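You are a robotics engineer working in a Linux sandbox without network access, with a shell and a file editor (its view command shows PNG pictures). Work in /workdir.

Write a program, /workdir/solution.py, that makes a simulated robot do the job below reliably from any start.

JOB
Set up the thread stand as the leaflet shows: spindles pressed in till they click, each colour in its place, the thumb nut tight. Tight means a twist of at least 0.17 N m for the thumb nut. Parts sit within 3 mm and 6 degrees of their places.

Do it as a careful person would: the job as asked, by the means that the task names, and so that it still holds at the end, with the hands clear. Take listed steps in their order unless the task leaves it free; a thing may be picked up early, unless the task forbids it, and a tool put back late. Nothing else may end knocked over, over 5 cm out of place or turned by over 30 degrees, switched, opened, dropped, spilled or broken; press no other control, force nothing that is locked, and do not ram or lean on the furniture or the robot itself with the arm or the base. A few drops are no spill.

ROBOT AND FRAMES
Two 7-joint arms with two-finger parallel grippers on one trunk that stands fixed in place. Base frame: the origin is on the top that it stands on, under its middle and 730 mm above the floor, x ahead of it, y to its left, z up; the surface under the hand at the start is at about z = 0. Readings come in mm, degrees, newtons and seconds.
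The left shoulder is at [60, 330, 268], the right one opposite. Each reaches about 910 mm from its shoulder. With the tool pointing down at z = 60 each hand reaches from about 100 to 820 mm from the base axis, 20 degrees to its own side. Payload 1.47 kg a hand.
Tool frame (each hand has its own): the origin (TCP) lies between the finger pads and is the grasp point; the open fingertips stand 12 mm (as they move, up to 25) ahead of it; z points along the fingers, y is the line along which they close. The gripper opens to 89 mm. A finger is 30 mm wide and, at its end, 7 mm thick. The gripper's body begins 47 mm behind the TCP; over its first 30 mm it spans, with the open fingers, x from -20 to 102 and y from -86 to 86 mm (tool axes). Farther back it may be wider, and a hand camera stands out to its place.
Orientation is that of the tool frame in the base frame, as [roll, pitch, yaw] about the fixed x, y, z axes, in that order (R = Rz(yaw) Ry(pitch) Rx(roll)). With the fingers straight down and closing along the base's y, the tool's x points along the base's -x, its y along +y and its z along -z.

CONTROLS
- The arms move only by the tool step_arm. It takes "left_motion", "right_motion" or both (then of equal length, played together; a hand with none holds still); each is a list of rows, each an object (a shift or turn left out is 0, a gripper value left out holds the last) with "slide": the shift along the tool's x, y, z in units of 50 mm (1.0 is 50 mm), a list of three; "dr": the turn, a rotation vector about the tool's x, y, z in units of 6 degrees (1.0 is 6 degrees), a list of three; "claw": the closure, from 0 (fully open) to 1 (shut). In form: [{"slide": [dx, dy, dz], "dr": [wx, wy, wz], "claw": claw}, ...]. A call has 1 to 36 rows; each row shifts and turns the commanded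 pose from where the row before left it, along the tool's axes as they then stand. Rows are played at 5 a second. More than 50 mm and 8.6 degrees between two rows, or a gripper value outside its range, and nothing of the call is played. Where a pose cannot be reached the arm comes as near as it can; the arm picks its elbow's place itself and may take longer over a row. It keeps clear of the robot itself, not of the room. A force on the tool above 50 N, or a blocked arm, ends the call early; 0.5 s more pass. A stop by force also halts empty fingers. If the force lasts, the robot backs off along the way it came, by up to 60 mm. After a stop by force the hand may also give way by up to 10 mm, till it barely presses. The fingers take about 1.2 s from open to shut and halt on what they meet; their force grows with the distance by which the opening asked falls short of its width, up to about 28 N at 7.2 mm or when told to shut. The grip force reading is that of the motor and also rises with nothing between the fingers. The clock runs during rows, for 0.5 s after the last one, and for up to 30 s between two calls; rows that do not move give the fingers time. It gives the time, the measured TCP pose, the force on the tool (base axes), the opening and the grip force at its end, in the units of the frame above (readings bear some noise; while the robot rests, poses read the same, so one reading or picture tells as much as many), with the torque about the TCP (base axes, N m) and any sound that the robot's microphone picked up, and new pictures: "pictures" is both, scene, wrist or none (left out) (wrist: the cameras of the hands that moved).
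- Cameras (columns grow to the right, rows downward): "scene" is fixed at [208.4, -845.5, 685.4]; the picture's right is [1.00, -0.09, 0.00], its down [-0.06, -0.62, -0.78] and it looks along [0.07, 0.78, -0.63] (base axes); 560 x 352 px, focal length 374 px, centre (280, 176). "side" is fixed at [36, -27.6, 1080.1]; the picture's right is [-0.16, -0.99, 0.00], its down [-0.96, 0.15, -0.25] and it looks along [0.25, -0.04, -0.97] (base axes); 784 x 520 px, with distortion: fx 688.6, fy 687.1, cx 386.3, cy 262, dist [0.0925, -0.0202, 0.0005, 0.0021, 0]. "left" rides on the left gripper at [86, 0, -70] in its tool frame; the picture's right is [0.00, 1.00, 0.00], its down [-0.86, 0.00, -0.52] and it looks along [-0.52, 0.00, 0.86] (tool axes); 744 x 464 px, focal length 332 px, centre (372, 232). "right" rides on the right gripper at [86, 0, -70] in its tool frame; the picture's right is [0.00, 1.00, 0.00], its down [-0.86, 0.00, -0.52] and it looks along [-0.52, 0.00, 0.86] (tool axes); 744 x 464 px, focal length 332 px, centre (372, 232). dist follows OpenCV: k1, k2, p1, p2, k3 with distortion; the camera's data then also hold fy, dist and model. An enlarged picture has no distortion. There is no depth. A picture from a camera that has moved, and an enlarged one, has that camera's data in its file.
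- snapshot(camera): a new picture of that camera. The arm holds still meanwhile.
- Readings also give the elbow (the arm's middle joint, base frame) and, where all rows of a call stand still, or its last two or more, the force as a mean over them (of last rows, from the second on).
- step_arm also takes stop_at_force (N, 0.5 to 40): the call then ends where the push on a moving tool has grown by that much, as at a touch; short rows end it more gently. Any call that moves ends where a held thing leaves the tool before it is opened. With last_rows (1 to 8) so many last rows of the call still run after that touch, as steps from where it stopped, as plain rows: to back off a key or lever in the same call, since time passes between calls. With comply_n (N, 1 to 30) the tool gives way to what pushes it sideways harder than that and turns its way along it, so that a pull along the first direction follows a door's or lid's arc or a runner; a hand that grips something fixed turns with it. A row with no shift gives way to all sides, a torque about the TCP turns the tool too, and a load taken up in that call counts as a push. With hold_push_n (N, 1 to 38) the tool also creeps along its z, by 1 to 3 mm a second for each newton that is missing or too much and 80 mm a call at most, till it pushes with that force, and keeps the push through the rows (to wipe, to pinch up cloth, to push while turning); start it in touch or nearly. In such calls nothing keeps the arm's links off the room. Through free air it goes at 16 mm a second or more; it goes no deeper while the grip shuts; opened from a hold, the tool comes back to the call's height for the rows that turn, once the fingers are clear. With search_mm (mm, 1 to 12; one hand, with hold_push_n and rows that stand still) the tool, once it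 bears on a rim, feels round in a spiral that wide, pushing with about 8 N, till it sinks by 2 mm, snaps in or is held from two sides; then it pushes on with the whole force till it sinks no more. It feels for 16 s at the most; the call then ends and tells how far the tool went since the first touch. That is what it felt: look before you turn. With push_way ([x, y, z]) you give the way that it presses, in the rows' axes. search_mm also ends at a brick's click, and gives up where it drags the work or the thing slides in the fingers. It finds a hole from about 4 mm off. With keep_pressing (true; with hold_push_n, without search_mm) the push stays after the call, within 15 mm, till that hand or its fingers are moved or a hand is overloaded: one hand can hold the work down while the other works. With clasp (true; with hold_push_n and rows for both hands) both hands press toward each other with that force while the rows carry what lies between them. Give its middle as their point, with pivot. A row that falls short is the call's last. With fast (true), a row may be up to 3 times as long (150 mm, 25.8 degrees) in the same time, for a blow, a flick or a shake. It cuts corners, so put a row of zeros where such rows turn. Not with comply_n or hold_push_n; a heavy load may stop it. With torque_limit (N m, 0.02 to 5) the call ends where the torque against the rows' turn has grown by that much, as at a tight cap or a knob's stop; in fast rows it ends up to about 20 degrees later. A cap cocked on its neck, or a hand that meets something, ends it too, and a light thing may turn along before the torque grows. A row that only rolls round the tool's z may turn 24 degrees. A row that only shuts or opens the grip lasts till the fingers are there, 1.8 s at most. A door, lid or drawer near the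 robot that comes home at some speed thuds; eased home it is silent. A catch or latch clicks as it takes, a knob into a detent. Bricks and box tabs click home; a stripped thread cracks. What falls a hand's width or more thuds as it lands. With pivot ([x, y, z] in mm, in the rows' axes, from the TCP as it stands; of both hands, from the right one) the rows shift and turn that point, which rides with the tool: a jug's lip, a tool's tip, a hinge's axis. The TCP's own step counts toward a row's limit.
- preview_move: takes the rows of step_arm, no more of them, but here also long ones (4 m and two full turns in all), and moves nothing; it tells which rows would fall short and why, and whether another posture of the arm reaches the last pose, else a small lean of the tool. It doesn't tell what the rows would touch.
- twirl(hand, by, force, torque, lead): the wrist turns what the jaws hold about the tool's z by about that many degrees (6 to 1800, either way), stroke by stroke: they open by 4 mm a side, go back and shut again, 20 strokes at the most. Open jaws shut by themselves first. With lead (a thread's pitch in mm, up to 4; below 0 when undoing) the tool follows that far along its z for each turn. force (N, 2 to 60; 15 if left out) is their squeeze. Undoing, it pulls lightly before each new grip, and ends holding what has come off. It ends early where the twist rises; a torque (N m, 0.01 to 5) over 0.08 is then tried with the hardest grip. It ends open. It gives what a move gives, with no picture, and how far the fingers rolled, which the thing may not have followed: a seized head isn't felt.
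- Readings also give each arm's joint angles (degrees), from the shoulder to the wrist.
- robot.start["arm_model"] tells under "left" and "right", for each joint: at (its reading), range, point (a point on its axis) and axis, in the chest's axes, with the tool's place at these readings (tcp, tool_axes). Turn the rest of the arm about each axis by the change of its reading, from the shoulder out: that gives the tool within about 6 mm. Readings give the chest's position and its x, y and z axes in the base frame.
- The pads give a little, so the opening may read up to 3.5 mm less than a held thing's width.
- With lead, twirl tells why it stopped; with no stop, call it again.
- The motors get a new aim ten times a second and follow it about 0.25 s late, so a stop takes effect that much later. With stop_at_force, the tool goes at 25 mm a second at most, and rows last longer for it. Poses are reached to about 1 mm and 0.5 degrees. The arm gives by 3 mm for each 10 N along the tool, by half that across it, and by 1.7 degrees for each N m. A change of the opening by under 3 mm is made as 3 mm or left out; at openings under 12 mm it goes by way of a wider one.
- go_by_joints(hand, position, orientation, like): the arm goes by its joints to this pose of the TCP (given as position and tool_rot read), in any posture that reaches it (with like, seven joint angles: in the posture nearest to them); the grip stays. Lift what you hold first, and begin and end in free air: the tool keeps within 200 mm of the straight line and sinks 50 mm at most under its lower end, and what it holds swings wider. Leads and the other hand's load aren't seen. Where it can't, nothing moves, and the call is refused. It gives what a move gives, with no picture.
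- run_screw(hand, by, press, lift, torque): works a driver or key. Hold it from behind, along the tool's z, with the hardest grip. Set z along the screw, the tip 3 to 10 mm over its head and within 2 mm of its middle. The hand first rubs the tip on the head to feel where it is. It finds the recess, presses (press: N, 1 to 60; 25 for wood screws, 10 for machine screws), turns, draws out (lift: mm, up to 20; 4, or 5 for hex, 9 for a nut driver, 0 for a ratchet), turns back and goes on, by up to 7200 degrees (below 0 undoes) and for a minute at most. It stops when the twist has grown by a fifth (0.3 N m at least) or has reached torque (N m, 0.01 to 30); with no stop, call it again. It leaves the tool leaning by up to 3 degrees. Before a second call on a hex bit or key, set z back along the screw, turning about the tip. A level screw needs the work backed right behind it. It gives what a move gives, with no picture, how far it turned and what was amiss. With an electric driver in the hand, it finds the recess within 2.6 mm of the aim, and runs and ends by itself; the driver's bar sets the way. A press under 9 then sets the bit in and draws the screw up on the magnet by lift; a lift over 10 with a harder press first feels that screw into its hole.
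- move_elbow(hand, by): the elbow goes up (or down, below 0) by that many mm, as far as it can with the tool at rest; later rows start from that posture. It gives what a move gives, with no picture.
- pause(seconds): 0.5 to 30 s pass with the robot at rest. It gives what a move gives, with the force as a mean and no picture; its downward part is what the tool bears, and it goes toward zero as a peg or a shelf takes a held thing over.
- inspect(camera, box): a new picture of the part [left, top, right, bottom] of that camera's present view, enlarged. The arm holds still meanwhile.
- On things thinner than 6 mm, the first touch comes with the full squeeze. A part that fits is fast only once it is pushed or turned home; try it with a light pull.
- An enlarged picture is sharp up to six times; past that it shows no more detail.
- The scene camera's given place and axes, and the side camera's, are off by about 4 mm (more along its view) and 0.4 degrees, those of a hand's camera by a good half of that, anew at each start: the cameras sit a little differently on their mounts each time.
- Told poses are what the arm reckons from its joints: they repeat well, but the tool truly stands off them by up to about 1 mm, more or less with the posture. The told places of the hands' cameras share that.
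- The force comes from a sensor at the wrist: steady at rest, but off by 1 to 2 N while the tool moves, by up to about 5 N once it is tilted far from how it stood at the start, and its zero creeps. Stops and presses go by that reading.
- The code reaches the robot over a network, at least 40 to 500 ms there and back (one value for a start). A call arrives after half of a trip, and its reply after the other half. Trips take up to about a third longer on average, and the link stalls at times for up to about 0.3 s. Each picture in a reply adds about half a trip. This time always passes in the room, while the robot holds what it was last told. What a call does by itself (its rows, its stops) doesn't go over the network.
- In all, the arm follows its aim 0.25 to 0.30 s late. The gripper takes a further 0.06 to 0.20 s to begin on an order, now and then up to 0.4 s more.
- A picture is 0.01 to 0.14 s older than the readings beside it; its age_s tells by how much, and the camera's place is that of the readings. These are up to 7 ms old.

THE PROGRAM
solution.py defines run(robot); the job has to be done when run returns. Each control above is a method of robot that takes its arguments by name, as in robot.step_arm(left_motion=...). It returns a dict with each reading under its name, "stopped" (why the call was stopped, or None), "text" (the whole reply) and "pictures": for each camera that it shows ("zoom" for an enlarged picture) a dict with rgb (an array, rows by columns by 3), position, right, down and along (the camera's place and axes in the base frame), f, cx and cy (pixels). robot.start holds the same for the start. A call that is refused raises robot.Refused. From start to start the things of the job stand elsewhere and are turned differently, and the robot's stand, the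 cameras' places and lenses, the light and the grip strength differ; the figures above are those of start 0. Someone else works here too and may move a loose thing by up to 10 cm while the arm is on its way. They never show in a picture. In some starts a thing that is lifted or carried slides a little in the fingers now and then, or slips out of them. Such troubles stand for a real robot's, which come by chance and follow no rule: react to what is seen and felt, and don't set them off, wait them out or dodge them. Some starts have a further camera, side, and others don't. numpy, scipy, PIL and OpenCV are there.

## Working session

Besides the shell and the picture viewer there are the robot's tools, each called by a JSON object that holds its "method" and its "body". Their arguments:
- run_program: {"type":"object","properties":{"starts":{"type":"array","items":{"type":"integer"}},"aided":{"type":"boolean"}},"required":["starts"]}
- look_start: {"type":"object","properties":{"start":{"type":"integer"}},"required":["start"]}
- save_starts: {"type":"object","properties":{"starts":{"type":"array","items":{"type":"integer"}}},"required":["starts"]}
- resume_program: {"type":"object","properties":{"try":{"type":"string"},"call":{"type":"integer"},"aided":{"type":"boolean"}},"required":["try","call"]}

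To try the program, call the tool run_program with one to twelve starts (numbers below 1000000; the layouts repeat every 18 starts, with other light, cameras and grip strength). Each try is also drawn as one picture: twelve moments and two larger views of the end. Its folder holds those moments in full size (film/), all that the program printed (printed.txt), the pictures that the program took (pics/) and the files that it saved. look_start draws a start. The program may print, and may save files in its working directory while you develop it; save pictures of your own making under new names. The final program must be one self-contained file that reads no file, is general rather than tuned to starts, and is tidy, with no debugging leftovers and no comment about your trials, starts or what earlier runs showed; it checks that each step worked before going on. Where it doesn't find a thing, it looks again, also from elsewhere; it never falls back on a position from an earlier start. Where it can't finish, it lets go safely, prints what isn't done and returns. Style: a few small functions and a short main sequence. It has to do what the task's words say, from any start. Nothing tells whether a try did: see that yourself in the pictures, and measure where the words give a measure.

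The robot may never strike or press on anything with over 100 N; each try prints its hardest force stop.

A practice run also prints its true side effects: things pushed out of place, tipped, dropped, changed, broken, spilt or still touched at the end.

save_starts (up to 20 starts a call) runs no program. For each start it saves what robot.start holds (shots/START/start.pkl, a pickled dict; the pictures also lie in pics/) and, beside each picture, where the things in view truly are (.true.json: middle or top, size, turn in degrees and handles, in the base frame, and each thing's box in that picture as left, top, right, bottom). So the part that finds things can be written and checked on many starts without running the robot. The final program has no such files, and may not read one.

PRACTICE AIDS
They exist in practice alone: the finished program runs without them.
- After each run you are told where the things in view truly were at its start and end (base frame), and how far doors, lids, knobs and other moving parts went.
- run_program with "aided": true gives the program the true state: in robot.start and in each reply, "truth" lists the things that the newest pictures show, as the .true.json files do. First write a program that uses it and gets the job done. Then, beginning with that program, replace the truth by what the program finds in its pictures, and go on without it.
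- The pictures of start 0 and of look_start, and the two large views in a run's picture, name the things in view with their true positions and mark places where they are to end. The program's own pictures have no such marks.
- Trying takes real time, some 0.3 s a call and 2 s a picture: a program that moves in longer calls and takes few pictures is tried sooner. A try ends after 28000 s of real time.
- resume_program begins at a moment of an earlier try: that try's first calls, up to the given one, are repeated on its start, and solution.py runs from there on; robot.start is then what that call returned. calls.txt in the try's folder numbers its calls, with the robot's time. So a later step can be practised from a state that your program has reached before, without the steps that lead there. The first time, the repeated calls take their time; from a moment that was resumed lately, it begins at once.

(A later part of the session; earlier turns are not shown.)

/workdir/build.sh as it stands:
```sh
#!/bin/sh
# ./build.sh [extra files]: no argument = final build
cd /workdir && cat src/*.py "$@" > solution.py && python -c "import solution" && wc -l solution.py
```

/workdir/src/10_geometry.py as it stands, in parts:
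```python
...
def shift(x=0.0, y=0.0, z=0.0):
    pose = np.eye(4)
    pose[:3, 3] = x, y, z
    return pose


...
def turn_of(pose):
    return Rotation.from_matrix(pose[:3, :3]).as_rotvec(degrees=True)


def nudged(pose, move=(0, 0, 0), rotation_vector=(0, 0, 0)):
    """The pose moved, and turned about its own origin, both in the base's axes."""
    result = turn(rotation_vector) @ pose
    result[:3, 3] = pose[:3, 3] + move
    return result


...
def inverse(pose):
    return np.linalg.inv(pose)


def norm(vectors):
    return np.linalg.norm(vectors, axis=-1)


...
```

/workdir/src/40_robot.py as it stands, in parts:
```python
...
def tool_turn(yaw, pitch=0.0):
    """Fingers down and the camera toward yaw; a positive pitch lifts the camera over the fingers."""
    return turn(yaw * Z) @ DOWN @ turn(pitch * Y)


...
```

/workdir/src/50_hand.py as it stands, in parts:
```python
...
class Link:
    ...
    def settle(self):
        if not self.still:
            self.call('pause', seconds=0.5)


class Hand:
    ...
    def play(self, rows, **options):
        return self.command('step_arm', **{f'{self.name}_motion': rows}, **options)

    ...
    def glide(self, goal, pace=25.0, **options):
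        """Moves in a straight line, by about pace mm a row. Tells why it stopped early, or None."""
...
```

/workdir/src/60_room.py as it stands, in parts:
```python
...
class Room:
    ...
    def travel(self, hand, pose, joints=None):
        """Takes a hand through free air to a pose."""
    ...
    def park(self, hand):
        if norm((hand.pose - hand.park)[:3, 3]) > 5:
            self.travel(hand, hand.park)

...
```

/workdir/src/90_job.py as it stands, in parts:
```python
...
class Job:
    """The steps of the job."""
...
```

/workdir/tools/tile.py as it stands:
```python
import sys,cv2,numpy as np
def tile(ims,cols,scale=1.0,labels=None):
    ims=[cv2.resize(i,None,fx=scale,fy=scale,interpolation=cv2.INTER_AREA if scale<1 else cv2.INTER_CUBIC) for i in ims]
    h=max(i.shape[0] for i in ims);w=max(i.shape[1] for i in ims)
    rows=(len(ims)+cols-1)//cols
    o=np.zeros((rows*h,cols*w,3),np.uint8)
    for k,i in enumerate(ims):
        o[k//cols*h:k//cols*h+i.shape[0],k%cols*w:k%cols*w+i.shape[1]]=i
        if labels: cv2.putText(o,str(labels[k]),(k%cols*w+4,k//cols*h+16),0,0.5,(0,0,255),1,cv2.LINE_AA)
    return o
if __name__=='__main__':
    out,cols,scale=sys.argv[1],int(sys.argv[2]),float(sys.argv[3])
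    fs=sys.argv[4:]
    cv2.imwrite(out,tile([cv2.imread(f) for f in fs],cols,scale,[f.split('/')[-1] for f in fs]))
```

```bash
cd /workdir && awk '$1>=386 && $1<=524' runs/009_start38/log.txt | cut -c1-210 | head -64
```

```text
 386.6   fit 42 HOLDER ag 0.95 [318.7 -99.8  31.9] t0.2 y-66 moved [ 0.2 -0.3 -0.1] turned [ 0.1  0.2 -0.2]
 386.6  confirm left cone holder True [318.8 -99.8  32. ] t0.0 y-66
 386.6 PRINT left cone holder offset [0.  0.7 0.2] [-0.  -0.1 -1.8]
 386.6 PRINT middle cone holder offset [-166.2 -376.4  -27.1] [  0.8 -16.1   6. ]
 386.6 PLAN middle cone holder [459.7 261.6   4.7] t16.0 y91 0.4s left pitch 0 [ 0.  -0.  42.8] w 29 costs 0.71 0.43 [  8.  15.   0. 121.   2.  60. -10.]
 389.8    go_by_joints left 0  [482.9 261.4  85.5] F [ 0.7 -1.4 -0.3] T [0.22, 0.09, -0.04] o 35.30 [  8.  15.   0. 121.   2.  60. -10.] 
 391.0   fit 43 HOLDER ag 0.93 [459.1 262.    4.4] t16.2 y-17 moved [-0.5  0.4 -0.2] turned [ 0.9  0.1 -0.4]
 391.0  confirm middle cone holder True [459.5 261.9   4.7] t16.2 y-17
 392.9    step_arm left 1  [478.2 260.1  70.6] F [ 0.6 -1.1 -0.3] T [0.17, 0.1, -0.04] o 35.30  
 395.1    step_arm left 7 {'stop_at_force': 5} [471.1 261.2  46. ] F [ 0.8 -1.4  0. ] T [0.21, 0.12, -0.04] o 35.30  
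 396.4    step_arm left 1  [471.1 261.2  45.9] F [ 0.7 -1.2  0. ] T [0.18, 0.11, -0.03] o 28.30  
 398.3    step_arm left 6  [471.1 260.9  91.1] F [ 0.9 -0.8 -0.8] T [0.13, 0.15, -0.02] o 28.30  
 400.2    go_by_joints left 0  [471.2 260.4 183.1] F [ 0.4 -1.1 -0.6] T [0.17, 0.08, -0.04] o 28.30 [  9.   5.   0. 116.   1.  75.  -8.] 
 402.9    go_by_joints left 0  [245.1 -88.1 177.8] F [ 0.2 -0.9 -0.1] T [0.14, 0.02, 0.0] o 28.30 [ 66.   1.   0. 124.   0.  55.  -2.] 
 404.2   fit 44 HOLDER ag 0.97 [245.2 -87.7 134.6] t0.1 y-68 moved [-0.1  1.2 -0.5] turned [0.1 0.2 0. ]
 404.2   fit 45 STAND ag 0.86 [242.9 -98.9  -0.6] t0.1 y172 moved [-0.4  0.2 -0.2] turned [-0.   0.  -0.1]
 407.7    step_arm left 3  [242.7 -89.9 167.1] F [ 0.3 -0.5  0. ] T [0.06, 0.04, 0.0] o 28.30  
 410.4    step_arm left 33 {'stop_at_force': 5} [243.7 -89.7 144.7] F [ 0.4 -0.3 -0.5] T [0.12, 0.01, 0.01] o 28.30  stopped in row 10 (left hand): FORCE
 410.4 PRINT middle cone holder height 70.03
 412.0    step_arm left 1  [243.5 -90.7 144.7] F [ 0.4 -0.7 -0.1] T [0.11, 0.03, 0.0] o 36.50  
 414.5    step_arm left 9  [243.2 -90.1 250. ] F [ 0.5 -0.7 -0.1] T [0.11, 0.06, -0.01] o 36.50  
 415.8   fit 46 HOLDER ag 0.14 [243.4 -88.4 101.7] t3.3 y-68 moved [-0.4  0.7  0.2] turned [-0.2  3.3  0.1]
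 415.8  confirm middle cone holder False 
 418.1    go_by_joints left 0  [359.6 330.7 330.5] F [ 0.5 -0.6 -0.2] T [0.08, 0.04, 0.03] o 36.50 [  0. -46.   0. 141.   0.  73.   0.] 
 420.9    go_by_joints right 0  [283.7 -38.7 184.2] F [0.  0.2 0.2] T [-0.03, 0.01, -0.01] o 28.80 [ 53. -17.   0. 142.  -0.  55.  -0.] 
 422.8    step_arm right 1  [283.6 -38.7 183.9] F [0.1 0.3 0.2] T [-0.04, 0.02, -0.01] o 88.80  
 424.0   fit 47 HOLDER ag 0.05 [243.8 -89.7 101.7] t1.1 y-69 moved [ 0.  -0.6  0.3] turned [-0.5  1.  -0.1]
 424.0  confirm middle cone holder False 
 424.0   search middle cone holder [243.8 -89.1   8. ] 1.5s 0.29 [344.6 -39.1  20.1] t70.0 y-29
 428.6    go_by_joints right 0  [200.9 -42.1 183.9] F [-0.1  0.7  0.3] T [-0.1, -0.01, 0.0] o 88.80 [ 64. -27.   0. 150.  -0.  57. -69.] 
 429.8   fit 48 HOLDER ag 0.11 [244.3 -88.7 101.5] t2.7 y-69 moved [0.5 0.4 0.1] turned [ 1.6 -2.1  0. ]
 429.8  confirm middle cone holder False 
 429.8   search middle cone holder [243.8 -89.1   8. ] 3.4s 0.56 [274.6 -58.6  33.4] t125.0 y-113
 429.8   fit 49 HOLDER ag 0.61 [244.2 -63.5  49.6] t99.7 y173 moved [-22.3 -10.    0.3] turned [ 25.7   9.3 -71.4]
 429.8  confirm middle cone holder True [244.5 -63.8  48.9] t99.7 y173
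 429.8 PRINT middle cone holder offset [  3.  -24.9  17.5] [99.7 -0.1  0.1]
 429.8 PLAN middle cone holder [244.5 -63.8  48.9] t99.7 y173 2.5s left pitch -45 [18.4 -0.  35.1] w 30 costs 0.60 1.55 [  40.   -4.    0.  161.  104.   46. -152.]
 440.8    go_by_joints right 0  [ 360.3 -329.9  330.8] F [-0.2  0.2 -0.3] T [-0.03, -0.03, -0.02] o 88.80 [ -0. -46.   0. 141.  -0.  73.  -0.] 
 443.9    go_by_joints left 0  [255.3  13.2 336. ] F [ 1.5 -0.2 -1.2] T [-0.13, 0.13, -0.17] o 36.50 [ -12.  -54.   30.  151.   79.   89. -101.] 
 445.8    go_by_joints left 0  [255.   13.9  81.6] F [ 1.6 -0.5 -1.2] T [-0.12, 0.14, -0.18] o 36.50 [  40.   -4.    0.  161.  104.   46. -152.] 
 447.0   fit 50 HOLDER ag 0.23 [245.4 -62.4  49.1] t100.2 y72 moved [0.9 1.4 0.2] turned [-0.2  2.6  3.9]
 447.0  confirm middle cone holder False 
 447.0 PRINT the middle cone holder is not where it was
 449.8    go_by_joints left 0  [254.8  13.8 190.9] F [ 1.8 -0.1 -1.1] T [-0.13, 0.16, -0.2] o 36.50 [   6.  -34.   30.  163.   88.   61. -122.] 
 453.1    go_by_joints left 0  [ 274.6 -102.5  186.5] F [ 0.5 -0.6  0.2] T [0.1, 0.07, 0.01] o 36.50 [ 64.   5.   0. 118.   0.  57.  -0.] 
 454.8    step_arm left 1  [ 274.5 -102.5  186.5] F [ 0.8 -0.7 -0.2] T [0.11, 0.1, 0.01] o 88.80  
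 456.0   fit 51 HOLDER ag 0.05 [244.3 -66.   47.9] t99.2 y79 moved [-0.2 -2.2 -0.9] turned [0.6 0.4 0.2]
 456.0  confirm middle cone holder False 
 456.0   search middle cone holder [246.8 -47.2   8. ] 1.6s 0.27 [ 377.6 -101.2   41. ] t98.0 y-90
 460.7    go_by_joints left 0  [306.  -30.  187.2] F [ 0.4 -0.8 -0.3] T [0.14, 0.06, 0.0] o 88.80 [ 56.  -4.   0. 128.   0.  55.  72.] 
 461.9   fit 52 HOLDER ag 0.29 [244.6 -63.4  48.7] t96.6 y88 moved [ 0.1  0.4 -0.1] turned [ 3.  -1.3 -1.3]
 461.9  confirm middle cone holder False 
 461.9   search middle cone holder [246.8 -47.2   8. ] 2.1s 0.48 [87.5 17.3 21. ] t98.0 y11
 461.9   fit 53 HOLDER ag 0.20 [108.1  25.4  28.6] t121.4 y-47 moved [25.8  8.  11.7] turned [ 23.4  -7.3 -57.9]
 461.9  confirm middle cone holder False 
 461.9   fit 54 HOLDER ag 0.23 [109.8  24.4  29.2] t122.6 y-60 moved [-15.7   9.  -24.2] turned [ -1.2   2.1 -26.7]
 461.9  confirm middle cone holder False 
 470.5    go_by_joints left 0  [192.1 -17.5 186.7] F [ 0.2 -0.8 -0.3] T [0.14, 0.01, 0.02] o 88.80 [ 69. -16.   0. 141.   0.  55.  -0.] 
 471.7   search middle cone holder [170.  40.   8.] 1.4s 0.31 [297.8  64.   41. ] t98.0 y-90
 482.3    go_by_joints left 0  [191.8 -18.1 550.3] F [ 0.7 -0.5 -0.6] T [0.09, 0.08, 0.01] o 88.80 [ 69.  -4.   0.  65.  -0. 119.  -0.] 
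 484.7    go_by_joints left 0  [359.4 330.  550.1] F [ 0.5 -0.7  0.1] T [0.11, 0.07, 0.03] o 88.80 [  0. -29.   0.  92.   0. 105.   0.] 
 486.6    go_by_joints left 0  [360.  329.6 330.2] F [ 0.5 -0.5  0.1] T [0.08, 0.04, 0.02] o 88.80 [  0. -46.   0. 141.   0.  73.   0.] 
 488.8    go_by_joints right 0  [202.7 -84.6 183.7] F [-0.1  0.4  0.2] T [-0.05, 0.0, 0.0] o 88.80 [ 60. -35.   0. 156.  -0.  60.  -0.] 
 490.0   search middle cone holder [ 170. -140.    8.] 3.6s 0.53 [313.7 -78.5  21. ] t98.0 y169
```

```bash
cd /workdir && awk '$1>=212 && $1<=266' runs/009_start39/log.txt | cut -c1-200 | head -44; echo; awk '$1>=479 && $1<=556.4' runs/009_start39/log.txt | cut -c1-200 | head -36
```

```text
 212.6   fit 22 BOBBIN ag 0.66 [ 326.5 -155.2   18.7] t0.3 y93 moved [ 0.1 -1.  -1.3] turned [0.1 0.2 0.1]
 212.6  confirm red bobbin True [ 326.5 -154.    20. ] t0.0 y93
 212.6 PRINT red bobbin offset [-0.3 -1.3 -1.5] [ 0.1 -0.   6.2]
 212.6 PRINT blue bobbin offset [-261.1  -20.5  -17.4] [-24.5 -16.4   7.2]
 212.6 PLAN blue bobbin [ 193.1 -284.8    4.1] t29.6 y-119 4.6s right pitch -45 [17.7 -0.  27.8] w 21 costs 2.70 0.73 [ 33. -30.   0. 172.  -7.  61.  28.]
 220.3    go_by_joints right 0  [ 193.  -268.    68.6] F [-0.6  0.3  0.2] T [-0.04, -0.09, 0.05] o 28.30 [ 33. -30.   0. 172.  -7.  61.  28.] head pan, tilt: [-6.6, 60.6]
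 221.6   fit 23 BOBBIN ag 0.82 [ 192.1 -285.3    4.6] t27.7 y19 moved [-1.  -0.6  0.4] turned [-0.3  2.   0.1]
 221.6  confirm blue bobbin True [ 191.3 -285.7    3.9] t27.7 y19
 223.8    step_arm right 1  [ 189.5 -272.8   55. ] F [-0.5 -0.3 -0.1] T [0.03, -0.07, 0.02] o 28.30  head pan, tilt: [-6.6, 60.6]
 225.9    step_arm right 6 {'stop_at_force': 5} [ 182.9 -279.9   34.9] F [-0.4  0.   0. ] T [-0.01, -0.05, 0.03] o 28.30  head pan, tilt: [-6.6, 60.6]
 227.5    step_arm right 1  [ 182.8 -279.9   34.9] F [-0.5  0.1  0.3] T [-0.02, -0.08, 0.05] o 20.80  head pan, tilt: [-6.6, 60.6]
 229.6    step_arm right 6  [ 182.4 -279.5   80.4] F [-0.1  0.5 -0.5] T [-0.08, 0.0, 0.03] o 20.80  head pan, tilt: [-6.6, 60.6]
 232.4    go_by_joints right 0  [ 389.6 -101.3   84. ] F [-0.8  0.4 -0.4] T [-0.06, -0.05, 0.11] o 20.80 [37. 34.  0. 96. -3. 95. -3.] head pan, tilt: [-6.6, 60.6]
 233.7   fit 24 BOBBIN ag 0.89 [ 385.6 -105.5   53. ] t0.1 y40 moved [0.9 0.7 0.7] turned [ 0.  0. -0.]
 233.7   fit 25 STAND ag 0.74 [326.6 -92.3   0.6] t0.1 y39 moved [ 0.5  0.5 -0.8] turned [ 0.1 -0.   0.1]
 236.8    step_arm right 3  [ 389.1 -101.5   71.4] F [-0.2  0.2  0.2] T [-0.01, -0.03, 0.06] o 20.80  head pan, tilt: [-6.6, 60.6]
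 238.6    step_arm right 8 {'stop_at_force': 5} [ 389.  -102.2   65.5] F [-0.4  0.1 -0.2] T [-0.02, -0.03, 0.06] o 20.30  head pan, tilt: [-6.6, 60.6] | stopped in row 4 (right hand): FORCE
 238.6 PRINT blue bobbin height 13.57
 240.2    step_arm right 4  [ 389.2 -101.4   83.4] F [-0.1  0.2 -0.5] T [-0.05, 0.03, 0.04] o 20.30  head pan, tilt: [-6.6, 60.6]
 240.2 PRINT the blue bobbin did not go on
 241.5    go_by_joints right 0  [ 389.7 -102.4   83.3] F [-0.4  0.6 -0.4] T [-0.08, -0.01, 0.1] o 20.30 [34. 34.  0. 96.  1. 95.  2.] head pan, tilt: [-6.6, 60.6]
 242.8   fit 26 BOBBIN ag 0.77 [ 386.2 -104.8   52.5] t1.1 y32 moved [1.2 0.7 0.2] turned [ 0.4 -0.8  0. ]
 242.8   fit 27 STAND ag 0.69 [327.8 -92.4   1.2] t0.1 y39 moved [ 1.2 -0.1  0.7] turned [ 0. -0. -0.]
 245.8    step_arm right 3  [ 390.4 -102.6   71.6] F [-0.6  0.   1.6] T [0.13, -0.16, 0.08] o 20.30  head pan, tilt: [-6.6, 60.6]
 247.3    step_arm right 8 {'stop_at_force': 5} [ 390.5 -103.7   68.7] F [-0.2  0.3 -0.1] T [-0.02, -0.01, 0.06] o 20.30  head pan, tilt: [-6.6, 60.6] | stopped in row 4 (right hand): FORCE
 247.3 PRINT blue bobbin height 16.36
 248.7    step_arm right 3  [ 389.6 -103.    83.4] F [-0.4  0.4  0.1] T [-0.04, -0.04, 0.09] o 20.30  head pan, tilt: [-6.6, 60.6]
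 248.7 PRINT the blue bobbin did not go on
 249.9    go_by_joints right 0  [ 390.1 -103.3   83. ] F [-0.3 -0.1 -0.5] T [0.0, 0.02, 0.03] o 20.30 [33. 35.  0. 95.  3. 96.  3.] head pan, tilt: [-6.6, 60.6]
 251.1   fit 28 BOBBIN ag 0.81 [ 386.9 -105.7   52.3] t0.4 y29 moved [0.5 0.2 0. ] turned [ 0.1 -0.3  0. ]
 251.1   fit 29 STAND ag 0.67 [327.7 -92.6   1. ] t0.1 y39 moved [-0.1 -0.3 -0.2] turned [ 0.  -0.   0.1]
 254.1    step_arm right 3  [ 389.6 -104.    71.5] F [-0.7  0.2  0. ] T [0.02, -0.05, 0.08] o 20.30  head pan, tilt: [-6.6, 60.6]
 255.6    step_arm right 8 {'stop_at_force': 5} [ 389.6 -104.3   68.7] F [-0.3  0.  -0.3] T [0.0, -0.01, 0.05] o 20.30  head pan, tilt: [-6.6, 60.6] | stopped in row 3 (right hand): FORCE
 255.6 PRINT blue bobbin height 16.57
 257.1    step_arm right 3  [ 389.4 -103.4   84. ] F [-0.2 -0.1 -0.4] T [0.0, 0.01, 0.03] o 20.30  head pan, tilt: [-6.6, 60.6]
 257.1 PRINT the blue bobbin did not go on
 258.2    go_by_joints right 0  [ 389.6 -103.4   82.6] F [-0.1  0.3 -0.4] T [-0.05, 0.03, 0.06] o 20.30 [35. 35.  0. 94. -1. 96. -1.] head pan, tilt: [-6.6, 60.6]
 259.6   fit 30 BOBBIN ag 0.78 [ 386.7 -106.1   51.9] t0.4 y36 moved [0.2 0.1 0.1] turned [-0.1  0.1  0. ]
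 259.6   fit 31 STAND ag 0.72 [327.1 -92.4   0.8] t0.1 y39 moved [-0.6  0.2 -0.3] turned [-0.  -0.  -0.1]
 262.5    step_arm right 3  [ 388.8 -103.3   70.9] F [-0.2  0.1 -0.3] T [-0.02, 0.01, 0.05] o 20.30  head pan, tilt: [-6.6, 60.6]
 265.1    step_arm right 8 {'stop_at_force': 5} [ 388.4 -103.3   52.2] F [-0.4 -0.2  0. ] T [0.03, -0.04, 0.04] o 20.30  head pan, tilt: [-6.6, 60.6] | stopped in row 8 (right hand): FORCE
 265.1 PRINT blue bobbin height 0.38

 479.2   fit 51 HOLDER ag 0.01 [188.  254.5   4.5] t16.7 y-34 moved [-0.2 -1.3 -0.2] turned [-0.6  0.4 -0. ]
 479.2  confirm middle cone holder False 
 479.2   search middle cone holder [183.3 256.1   8. ] 2.3s 0.93 [129.3 205.1   4. ] t0.0 y-180
 479.2   fit 52 HOLDER ag 0.97 [126.3 206.7   0.1] t0.4 y180 moved [0.  1.2 0.1] turned [-0.   0.4 -0.4]
 479.2  confirm middle cone holder True [126.3 206.7   0. ] t0.0 y180
 479.2 PRINT middle cone holder offset [ 29.6 369.1 -31.8] [0.1 0.1 6.8]
 479.2 PLAN middle cone holder [126.3 206.7   0. ] t0.0 y180 32.1s left pitch -30 [13.  -0.  39.3] w 29 costs 0.67 0.76 [ 32. -19.  30. 161.  10.  67.  -8.]
 514.8    step_arm left 1  [236.4 223.  186.5] F [ 0.   0.8 -0.6] T [-0.11, 0.02, 0.0] o 37.70  head pan, tilt: [-6.6, 60.6]
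 516.8    go_by_joints left 0  [142.3 179.6  80.6] F [ 0.5 -1.1 -1.1] T [0.22, 0.12, 0.0] o 37.70 [ 32. -19.  30. 161.  10.  67.  -8.] head pan, tilt: [-6.6, 60.6]
 518.2   fit 53 HOLDER ag 0.98 [126.7 206.8   0.6] t0.1 y-59 moved [0.4 0.  0.6] turned [0.1 0.1 0.3]
 518.2  confirm middle cone holder True [126.2 207.6   0. ] t0.0 y-59
 520.4    step_arm left 1  [138.2 187.   67.8] F [ 0.4 -1.  -0.9] T [0.19, 0.11, 0.0] o 37.70  head pan, tilt: [-6.6, 60.6]
 522.9    step_arm left 8 {'stop_at_force': 5} [130.  200.5  40.2] F [ 0.4 -1.  -0.9] T [0.2, 0.09, -0.01] o 37.70  head pan, tilt: [-6.6, 60.6]
 524.5    step_arm left 1  [130.1 200.4  40.3] F [ 0.4 -1.  -0.8] T [0.2, 0.1, -0.01] o 28.30  head pan, tilt: [-6.6, 60.6]
 526.5    step_arm left 6  [129.6 200.1  85.3] F [ 0.4 -1.1 -1.1] T [0.21, 0.1, -0.01] o 28.30  head pan, tilt: [-6.6, 60.6]
 530.0    go_by_joints left 0  [ 338.5 -106.3  176.5] F [ 0.6 -0.9 -1.4] T [0.19, 0.16, -0.01] o 28.30 [ 55.  39.   0.  70.   4. 101.   8.] head pan, tilt: [-6.6, 60.6]
 531.3   fit 54 HOLDER ag 0.94 [ 333.1 -101.   136.9] t0.1 y-47 moved [ 0.5 -0.5  0.7] turned [ 0.   0.1 -0. ]
 531.3   fit 55 STAND ag 0.86 [326.6 -93.2  -0.2] t0.1 y39 moved [-0.  -0.3 -0.3] turned [0. 0. 0.]
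 534.2    step_arm left 3  [ 337.3 -107.   163.2] F [ 0.6 -1.  -0.9] T [0.17, 0.14, -0.01] o 28.30  head pan, tilt: [-6.6, 60.6]
 535.9    step_arm left 32 {'stop_at_force': 5} [ 337.7 -107.2  157.5] F [ 0.7 -0.9 -1.3] T [0.19, 0.17, 0.0] o 28.30  head pan, tilt: [-6.6, 60.6] | stopped in row 5 (left hand): FORCE
 535.9 PRINT middle cone holder height 86.10
 537.6    step_arm left 4  [ 338.  -106.1  175.9] F [ 0.6 -0.9 -1.1] T [0.18, 0.15, -0.01] o 28.30  head pan, tilt: [-6.6, 60.6]
 537.6 PRINT the middle cone holder did not go on
 539.4    go_by_joints left 0  [ 337.9 -106.1  175.7] F [ 0.4 -1.  -1.1] T [0.19, 0.13, -0.03] o 28.30 [ 55.  38.   0.  70.   4. 101.   9.] head pan, tilt: [-6.6, 60.6]
 540.7   fit 56 HOLDER ag 0.94 [ 332.  -100.4  135.9] t2.7 y-47 moved [-0.6  0.6  0.1] turned [ 2.   1.8 -0. ]
 540.7   fit 57 STAND ag 0.87 [326.5 -93.   -0.2] t0.1 y39 moved [-0.1  0.1  0. ] turned [0. 0. 0.]
 543.6    step_arm left 3  [ 337.  -105.6  164. ] F [ 0.7 -0.8 -1.2] T [0.18, 0.18, 0.0] o 28.30  head pan, tilt: [-6.6, 60.6]
 551.2    step_arm left 33 {'stop_at_force': 5} [ 336.9 -105.1   72.2] F [ 0.9 -0.8 -0.4] T [0.14, 0.17, 0.01] o 28.30  head pan, tilt: [-6.6, 60.6] | stopped in row 33 (left hand): FORCE
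 551.2 PRINT middle cone holder height 0.55
 552.4    step_arm left 1  [ 336.8 -105.    72.1] F [ 0.9 -0.7 -0.9] T [0.14, 0.18, 0.02] o 36.40  head pan, tilt: [-6.6, 60.6]
 555.1    step_arm left 9  [ 335.8 -104.8  176.1] F [ 0.6 -0.9 -1.2] T [0.18, 0.15, -0.02] o 36.40  head pan, tilt: [-6.6, 60.6]
 556.3   fit 58 HOLDER ag 0.94 [ 332.7 -100.9   32.2] t0.5 y-48 moved [ 0.4 -0.6  0.2] turned [ 0.4  0.3 -1.2]
 556.3  confirm middle cone holder True [ 332.7 -100.9   32. ] t0.0 y-48
 556.3 PRINT middle cone holder offset [-0.  -0.   0.2] [0.  0.1 3.1]
 556.3 PRINT right cone holder offset [101.5 201.6 -24. ] [ 0.   0.1 -3.2]
 556.3 PLAN right cone holder [345.2 166.8   8. ] t0.0 y-179 0.4s left pitch 0 [ 0.  -0.  42.8] w 29 costs 0.71 0.14 [ 30. -13.   0. 156.  -0.  37.   5.]
```

```bash
cd /workdir && cat > dev/e5.py <<'E'

def run(robot):
    job=Job(robot);h=job.hands[1]
    job.room.park(job.hands[1]);job.room.park(job.hands[0])
    g=shift(330,-60,200)@tool_turn(40,0)
    job.room.travel(h,g);job.link.settle()
    out=open('exp.txt','w')
    def seq(name,steps,**o):
        p0=h.pose;c=np.zeros(3);L=[]
        for s in steps:
            h.play([{'slide':(np.array(s)/50).tolist()}],**o);c+=s
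            d=inverse(p0)@h.pose;L.append('%s%s'%(d[:3,3]-c,'' if 0 else ' r%.1f'%norm(turn_of(d))))
        out.write(name+' '+' '.join(L)+'\n')
    seq('zero',[(0,0,0)]*3)
    seq('x.5',[(.5,0,0)]*5+[(-.5,0,0)]*5)
    seq('y.5',[(0,.5,0)]*5+[(0,-.5,0)]*5)
    seq('y3',[(0,3,0)]*3+[(0,-3,0)]*3)
    seq('z4',[(0,0,4)]*6+[(0,0,-4)]*6)
    seq('z20',[(0,0,20),(0,0,-20)]*3)
    seq('z20f',[(0,0,20),(0,0,-20)]*3,stop_at_force=5)
    for k in range(4):
        gg=nudged(g,np.random.uniform(-15,15,3));L=[]
        for i in range(5):
            h.glide(gg);d=inverse(gg)@h.pose;L.append('%s r%.1f'%(d[:3,3],norm(turn_of(d))))
        job.link.settle();d=inverse(gg)@h.pose
        out.write('servo '+' '.join(L)+' settle %s\n'%d[:3,3])
    out.close()
E
./build.sh dev/debug.py dev/e5.py
```

```text
1513 solution.py
```

{"method": "run_program", "body": {"starts": [26], "aided": true}}

```text
start 26: the program ran to its end; ended at 82 s after 83 calls; force stops 0; side effects: none; picture: runs/010_start26/film.png
truly, at the start (base frame, mm): thread stand base middle [311.0, 24.0, 25.0], turned 3.0 degrees; cone holder middle [351.0, 375.0, 25.0], turned -7.0 degrees; red thread cone middle [311.0, -258.0, 47.0], turned -165.0 degrees; cone holder middle [267.0, 220.0, 25.0], turned 53.0 degrees; yellow thread cone middle [290.0, -359.0, 47.0], turned -60.0 degrees; cone holder middle [368.0, 171.0, 21.0], turned 91.0 degrees; blue thread cone middle [355.0, -183.0, 47.0], turned -76.0 degrees; red bobbin middle [222.0, -357.0, 14.0], turned -113.0 degrees; blue bobbin middle [246.0, -185.0, 14.0], turned 146.0 degrees; mast middle [405.0, 340.0, 107.0], turned -90.0 degrees; thread guide bar middle [425.0, -272.0, 25.0], turned -89.0 degrees; spindle middle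 [310.0, 355.0, 58.0], turned -90.0 degrees; spindle middle [310.0, 290.0, 58.0], turned -90.0 degrees; spindle middle [310.0, 225.0, 58.0], turned -90.0 degrees; thumb nut middle [366.0, 232.0, 19.0], turned 8.0 degrees; leaflet middle [580.0, 15.0, 133.0], turned -90.0 degrees
truly, at the end (base frame, mm): thread stand base middle [311.0, 24.0, 25.0], turned 3.0 degrees; cone holder middle [351.0, 375.0, 25.0], turned -7.0 degrees; red thread cone middle [311.0, -258.0, 47.0], turned -165.0 degrees; cone holder middle [267.0, 220.0, 25.0], turned 53.0 degrees; yellow thread cone middle [290.0, -359.0, 47.0], turned -60.0 degrees; cone holder middle [368.0, 171.0, 21.0], turned 91.0 degrees; blue thread cone middle [355.0, -183.0, 47.0], turned -76.0 degrees; red bobbin middle [222.0, -357.0, 14.0], turned -113.0 degrees; blue bobbin middle [246.0, -185.0, 14.0], turned 146.0 degrees; mast middle [405.0, 340.0, 107.0], turned -90.0 degrees; thread guide bar middle [425.0, -272.0, 25.0], turned -89.0 degrees; spindle middle [310.0, 355.0, 58.0], turned -90.0 degrees; spindle middle [310.0, 290.0, 58.0], turned -90.0 degrees; spindle middle [310.0, 225.0, 58.0], turned -90.0 degrees; thumb nut middle [366.0, 232.0, 19.0], turned 8.0 degrees; leaflet middle [580.0, 15.0, 133.0], turned -90.0 degrees
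```

```bash
cd /workdir && cat runs/010_start26/exp.txt
```

```text
zero [ 0. -0.  0.] r0.0 [ 0. -0.  0.] r0.0 [ 0. -0.  0.] r0.0
x.5 [-0.5 -0.   0. ] r0.0 [-0.2  0.1 -0. ] r0.0 [-0.7  0.1 -0. ] r0.0 [-0.1  0.8 -0.1] r0.0 [-0.6  0.7 -0.1] r0.0 [-0.1  0.7 -0.1] r0.0 [-0.3  1.  -0.1] r0.0 [ 0.2  1.  -0.1] r0.0 [-0.5 -0.   0. ] r0.0 [0.  0.1 0.1] r0.0
y.5 [ 0.2  0.6 -0. ] r0.0 [ 0.3  0.  -0. ] r0.0 [0.2 0.5 0.2] r0.0 [ 0.2 -0.2  0.2] r0.0 [-0.7  0.8 -0.2] r0.0 [-0.7  0.1 -0. ] r0.0 [-0.7  0.8 -0. ] r0.0 [ 0.  -0.1  0.2] r0.0 [-0.   0.6  0.2] r0.0 [-0.  -0.3 -1.1] r0.0
y3 [-0.7  0.5  1.1] r0.0 [0.  0.7 1. ] r0.0 [-0.7  1.1  1.3] r0.0 [-0.2  0.5  1.1] r0.0 [-0.4  0.2  1.3] r0.0 [-0.4  1.   1.2] r0.0
z4 [-0.2 -0.  -0.5] r0.0 [-0.1 -0.2 -0.4] r0.0 [ 0.3 -0.1 -1. ] r0.0 [0.4 0.  0.1] r0.0 [ 0.1 -0.  -0.4] r0.0 [-0.1 -0.3 -0.3] r0.0 [ 0.3 -0.1 -0.8] r0.1 [-0.2 -0.1 -0.7] r0.0 [ 0.6 -0.2 -1. ] r0.1 [ 0.1 -0.2 -0.4] r0.0 [-0.  -0.1 -0.5] r0.1 [ 0.5 -0.3 -0.4] r0.0
z20 [-0.6  0.2 -0.3] r0.0 [-0.6  0.  -0.7] r0.1 [-0.3 -0.  -0.5] r0.0 [-0.7  0.1 -0.2] r0.1 [-0.4 -0.   0.3] r0.0 [-0.8 -0.  -0.4] r0.1
z20f [0.4 0.2 0.5] r0.1 [ 0.6 -0.1  0. ] r0.0 [0.3 0.3 0.1] r0.1 [ 0.1 -0.2  0.1] r0.0 [0.2 0.1 0.3] r0.1 [ 0.3 -0.1 -0.2] r0.0
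servo [-0.7 -0.1  0.7] r0.3 [ 0.5 -0.  -0.1] r0.5 [ 0.5 -0.   0. ] r0.2 [-0.6 -0.  -0.1] r0.3 [0.4 0.  0. ] r0.3 settle [ 0.4  0.  -0.1]
servo [-0.1  0.4  0.4] r0.2 [-0.1  0.4 -0.4] r0.2 [-0.4 -1.1 -0.5] r0.4 [ 0.8 -0.2  0.8] r0.3 [-0.7 -0.1 -0.5] r0.3 settle [-0.7 -0.1 -0.3]
servo [0.2 1.2 0.4] r0.2 [ 0.1 -0.5  0.2] r0.7 [-0.1 -0.2 -0.1] r0.3 [-0.1 -0.   0.1] r0.2 [-0.1 -0.   0.1] r0.2 settle [-0.1 -0.  -0. ]
servo [ 0.1  0.9 -0.9] r0.3 [-0.1 -0.5  0.5] r0.4 [ 0.1 -0.1  0.4] r0.3 [ 0.2 -0.2 -0.9] r0.3 [ 0.3 -0.2  0.6] r0.5 settle [ 0.2 -0.3  0.4]
```

```bash
cd /workdir && for s in 26 38 39; do echo == $s; awk '$1<=150' runs/009_start$s/log.txt | grep -E "search|confirm|mount" | cut -c1-150 | head -34; done; head -5 runs/009_start38/calls.txt; tail -2 runs/009_start38/calls.txt; grep -h "the commanded" runs/00[2-8]*/*.txt | head -2 | cut -c1-400
```

```text
== 26
  13.6   search leaflet [570   0   0] 0.5s 0.47 [559.4  40.7   0. ] t0.0 y-7
  13.6  confirm leaflet True [569.7  57.5   0. ] t0.0 y-1
  18.3   search stand [330.  197.9   0. ] 1.3s 0.84 [314.   21.9   0. ] t0.0 y5
  18.3  confirm stand True [313.6  20.8   0.8] t0.2 y3
  18.3   search rack [330.  197.9   0. ] 1.4s 0.74 [330.  293.9   0. ] t0.0 y2
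  18.3  confirm rack True [327.3 288.6   1. ] t0.2 y0
  18.3   search tray [ 330.  -198.1    0. ] 0.7s 0.58 [ 338.  -278.1    0. ] t0.0 y2
  18.3  confirm tray True [ 339.3 -273.6   -0.7] t0.1 y1
  41.7  mount 4 [-0.9  1.2  2.6] [0.05, -0.06, 0.03] [311.5  24.7  -0.3] t0.2 y3
  46.2  confirm rack True [326.  290.2  -0.1] t0.1 y0
  46.2   search thumb nut [326.  290.3  20.9] 13.8s 0.97 [366.  230.3   4. ] t0.0 y-180
  46.2  confirm thumb nut True [369.4 236.2  21.7] t0.0 y-180
  46.2   search right cone holder [326.  290.3  20.9] 2.9s 0.74 [371.  179.1   9.9] t20.0 y0
  46.2  confirm right cone holder True [369.2 176.3   5.1] t17.4 y1
  46.2   search middle cone holder [326.  290.3  20.9] 2.7s 0.69 [356.  374.3  24. ] t0.0 y-180
  46.2  confirm middle cone holder True [351.6 375.6   8. ] t0.0 y180
  46.2   search left cone holder [326.  290.3  20.9] 2.0s 0.65 [266.  218.3   4. ] t0.0 y-180
  46.2  confirm left cone holder True [267.8 219.7   8. ] t0.0 y179
  90.2  mount 4 [ 0.3 -1.3 -0.7] [-0.04, -0.11, -0.17] [311.  25.   0.] t0.1 y3
  94.9  confirm tray True [ 340.7 -272.8   -0.7] t0.0 y1
  94.9   search guide bar [ 340.7 -272.8    9.3] 2.0s 0.95 [ 437.2 -272.8   20. ] t0.0 y-90
  94.9  confirm guide bar True [ 436.7 -271.5   20.9] t1.0 y-89
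  94.9   search blue cone [ 340.7 -272.8    9.3] 2.8s 0.94 [ 356.7 -180.8    4. ] t0.0 y-180
  94.9  confirm blue cone True [ 356.  -182.3    8. ] t0.0 y-179
  94.9   search yellow cone [ 340.7 -272.8    9.3] 2.9s 0.81 [ 288.7 -360.8    4. ] t0.0 y-180
  94.9  confirm yellow cone True [ 290.2 -357.9    8. ] t0.0 y179
  94.9   search red cone [ 340.7 -272.8    9.3] 2.4s 0.94 [ 308.7 -256.8    4. ] t0.0 y-180
  94.9  confirm red cone True [ 311.3 -257.3    8. ] t0.0 y-180
  94.9   search blue bobbin [ 340.7 -272.8    9.3] 1.1s 0.74 [ 254.7 -188.8   24. ] t0.0 y-180
  94.9  confirm blue bobbin True [ 247.  -183.4    8. ] t0.0 y-180
  94.9   search red bobbin [ 340.7 -272.8    9.3] 0.8s 0.59 [ 220.7 -356.8    4. ] t0.0 y-180
  94.9  confirm red bobbin True [ 222.5 -356.     8. ] t0.0 y-180
 139.3  confirm red bobbin True [ 222.1 -357.4    8. ] t0.0 y-22
== 38
  16.8   search leaflet [570   0   0] 0.5s 0.51 [566.9 -65.7   0. ] t0.0 y1
  16.8  confirm leaflet True [565.4 -66.4  -0.1] t0.1 y-0
  21.7   search stand [330.  198.1   0. ] 0.8s 0.32 [258.  -49.9   0. ] t0.0 y-32
  21.7   search rack [330.  198.1   0. ] 1.6s 0.89 [314.  182.1   0. ] t0.0 y-2
  21.7  confirm rack True [314.5 183.3  -0.8] t0.1 y-4
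  21.7   search stand [ 330.  -197.9    0. ] 1.5s 0.69 [ 242.  -101.9    0. ] t0.0 y175
  21.7  confirm stand True [240.2 -98.3  -0.9] t0.1 y172
  21.7   search tray [ 330.  -197.9    0. ] 0.6s 0.66 [ 330.  -341.9    0. ] t0.0 y-7
  21.7  confirm tray True [ 325.3 -342.7   -1.1] t0.1 y-7
  51.7  mount 4 [ 1.1 -2.6 -0.8] [0.1, 0.14, 0.08] [242.9 -98.7  -0.4] t0.1 y172
  63.5  confirm rack True [317.6 181.2  -1.1] t0.1 y-4
  63.5   search thumb nut [317.5 181.2  19.9] 2.6s 0.77 [395.5 137.2   4. ] t0.0 y-180
  63.5  confirm thumb nut True [396.  139.2   8. ] t0.0 y-180
  63.5   search right cone holder [317.5 181.2  19.9] 7.6s 0.76 [251.5  85.2   4. ] t0.0 y-180
  63.5  confirm right cone holder True [254.3  86.5   8. ] t0.0 y150
  63.5   search middle cone holder [317.5 181.2  19.9] 6.7s 0.72 [461.5 268.2  38. ] t180.0 y-180
  63.5  confirm middle cone holder True [459.7 261.6   4.7] t16.0 y91
  63.5   search left cone holder [317.5 181.2  19.9] 6.5s 0.61 [269.5 244.2   4. ] t0.0 y-180
  63.5  confirm left cone holder True [270.7 245.7   8. ] t0.0 y180
 110.8  mount 4 [ 0.5 -0.9 -2.3] [0.09, 0.0, 0.06] [242.8 -98.5  -0.3] t0.1 y172
 115.8  confirm tray True [ 327.7 -343.6   -1.2] t0.1 y-7
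 115.8   search guide bar [ 327.7 -343.6    8.8] 2.3s 0.80 [ 424.  -355.5   20. ] t0.0 y-99
 115.8  confirm guide bar True [ 422.9 -355.4   20.6] t2.1 y-97
 115.8   search blue cone [ 327.7 -343.6    8.8] 3.0s 0.97 [ 323.7 -263.6    4. ] t0.0 y-180
 115.8  confirm blue cone True [ 322.6 -264.1    8. ] t0.0 y180
 115.8   search yellow cone [ 327.7 -343.6    8.8] 5.3s 0.79 [ 191.7 -323.6    4. ] t0.0 y-180
 115.8  confirm yellow cone True [ 200.4 -324.3    7. ] t16.2 y-98
 115.8   search red cone [ 327.7 -343.6    8.8] 4.1s 0.87 [ 214.4 -248.9   10.9] t16.0 y-97
 115.8  confirm red cone True [ 212.1 -249.     7.7] t17.9 y-97
 115.8   search blue bobbin [ 327.7 -343.6    8.8] 1.5s 0.75 [ 219.7 -407.6   24. ] t0.0 y-180
 115.8  confirm blue bobbin True [ 210.7 -411.3    8. ] t0.0 y180
 115.8   search red bobbin [ 327.7 -343.6    8.8] 1.5s 0.59 [ 508.3 -133.1    9.2] t30.0 y30
 115.8  confirm red bobbin False 
 115.8  confirm red bobbin False 
== 39
  22.4   search leaflet [570   0   0] 0.6s 0.49 [558.9 -54.3   0. ] t0.0 y-1
  22.4  confirm leaflet True [559.  -54.1  -0.1] t0.1 y-1
  27.8   search stand [330.  197.9   0. ] 0.7s 0.37 [386.  -42.1   0. ] t0.0 y37
  27.8   search rack [330.  197.9   0. ] 1.5s 0.84 [322.  173.9   0. ] t0.0 y-2
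  27.8  confirm rack True [317.1 168.   -0.5] t0.1 y-3
  27.8   search stand [ 330.  -198.1    0. ] 1.7s 0.88 [322.  -94.1   0. ] t0.0 y37
  27.8  confirm stand True [321.4 -91.5   0.2] t0.1 y39
  27.8   search tray [ 330.  -198.1    0. ] 0.5s 0.56 [ 298.  -390.1    0. ] t0.0 y-11
  27.8  confirm tray True [ 300.5 -384.4    0.9] t0.1 y-13
  61.5  mount 4 [-0.6 -1.5 -0.5] [0.03, 0.08, -0.03] [326.3 -92.6  -0.2] t0.0 y38
  70.9  confirm rack True [319.2 168.1  -0.7] t0.1 y-3
  70.9   search thumb nut [319.2 168.1  20.3] 2.4s 0.90 [441.2 162.1   4. ] t0.0 y-180
  70.9  confirm thumb nut True [441.2 164.6   8. ] t0.0 y-180
  70.9   search right cone holder [319.2 168.1  20.3] 6.4s 0.90 [349.2 174.1  24. ] t0.0 y-180
  70.9  confirm right cone holder True [345.2 166.8   8. ] t0.0 y-179
  70.9   search middle cone holder [319.2 168.1  20.3] 5.6s 0.82 [193.1 258.1   9.9] t20.0 y-90
  70.9  confirm middle cone holder True [188.3 255.8   5. ] t17.0 y-90
  70.9   search left cone holder [319.2 168.1  20.3] 5.3s 0.74 [436.2 258.1   4. ] t0.0 y-180
  70.9  confirm left cone holder True [435.4 259.1   8. ] t0.0 y-180
 108.2  confirm stand True [322.7 -95.9   1.7] t0.3 y38
 117.8  confirm stand True [323.2 -95.5   2.8] t0.2 y39
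 136.0  mount 4 [ 0.8 -4.1  0.1] [0.07, -0.08, 0.01] [326.4 -93.3   1.3] t0.2 y38
 141.3  confirm tray True [ 305.3 -384.5    0.4] t0.0 y-13
 141.3   search guide bar [ 305.3 -384.5   10.4] 1.9s 0.86 [ 396.5 -412.3    4. ] t0.0 y-104
 141.3  confirm guide bar True [ 398.6 -406.4   21.2] t1.9 y-103
 141.3   search blue cone [ 305.3 -384.5   10.4] 2.1s 0.96 [ 305.3 -304.5    4. ] t0.0 y-180
 141.3  confirm blue cone True [ 307.9 -304.8    8. ] t0.0 y179
 141.3   search yellow cone [ 305.3 -384.5   10.4] 2.5s 0.86 [ 273.3 -456.5    4. ] t0.0 y-180
 141.3  confirm yellow cone True [ 272.3 -457.4    8. ] t0.0 y180
 141.3   search red cone [ 305.3 -384.5   10.4] 1.6s 0.91 [ 289.3 -380.5    4. ] t0.0 y-180
 141.3  confirm red cone True [ 290.1 -381.1    8. ] t0.0 y-180
 141.3   search blue bobbin [ 305.3 -384.5   10.4] 1.0s 0.72 [ 195.9 -286.     9.2] t30.0 y-120
 141.3  confirm blue bobbin True [ 193.1 -284.8    4.1] t29.6 y-119
 141.3   search red bobbin [ 305.3 -384.5   10.4] 0.9s 0.85 [ 203.3 -450.5    4. ] t0.0 y-180
1 0.1 s snapshot
2 0.5 s snapshot
3 4.3 s go_by_joints
4 5.5 s pause
5 5.7 s snapshot
274 531.1 s inspect
275 532.8 s inspect
STOP left stopped in row 11 (left hand): the arm was blocked; the commanded pose is now the measured one
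STOP left stopped in row 11 (left hand): the arm was blocked; the commanded pose is now the measured one
```

View /workdir/runs/009_start38/film.png

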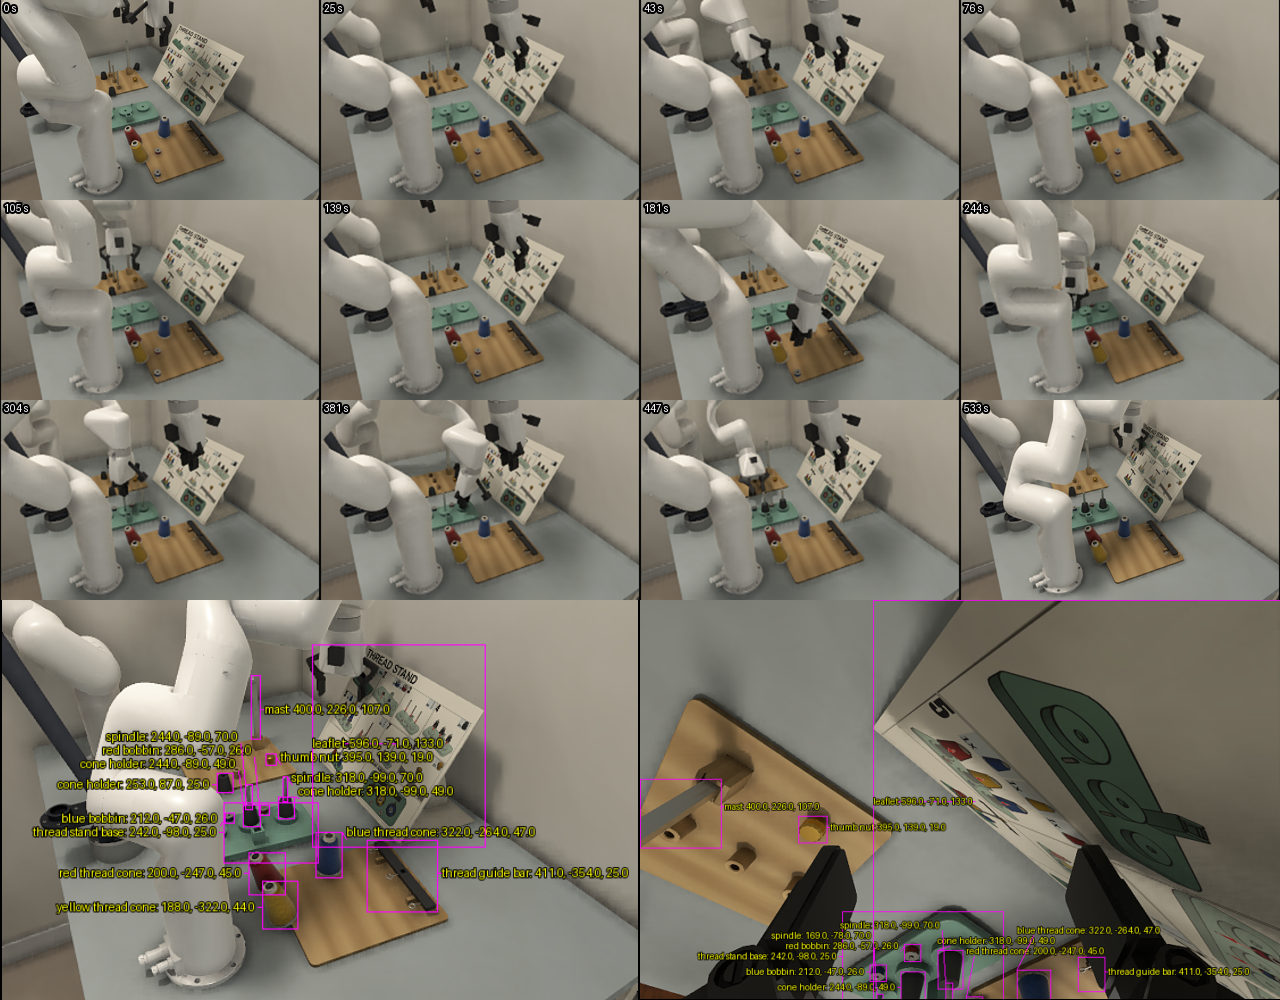

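```bash
cd /workdir && python tools/tile.py view/a.png 2 0.9 runs/009_start26/f001* runs/009_start38/f001* runs/009_start39/f001* runs/009_start26/f006*
```

```text
(no output)
```

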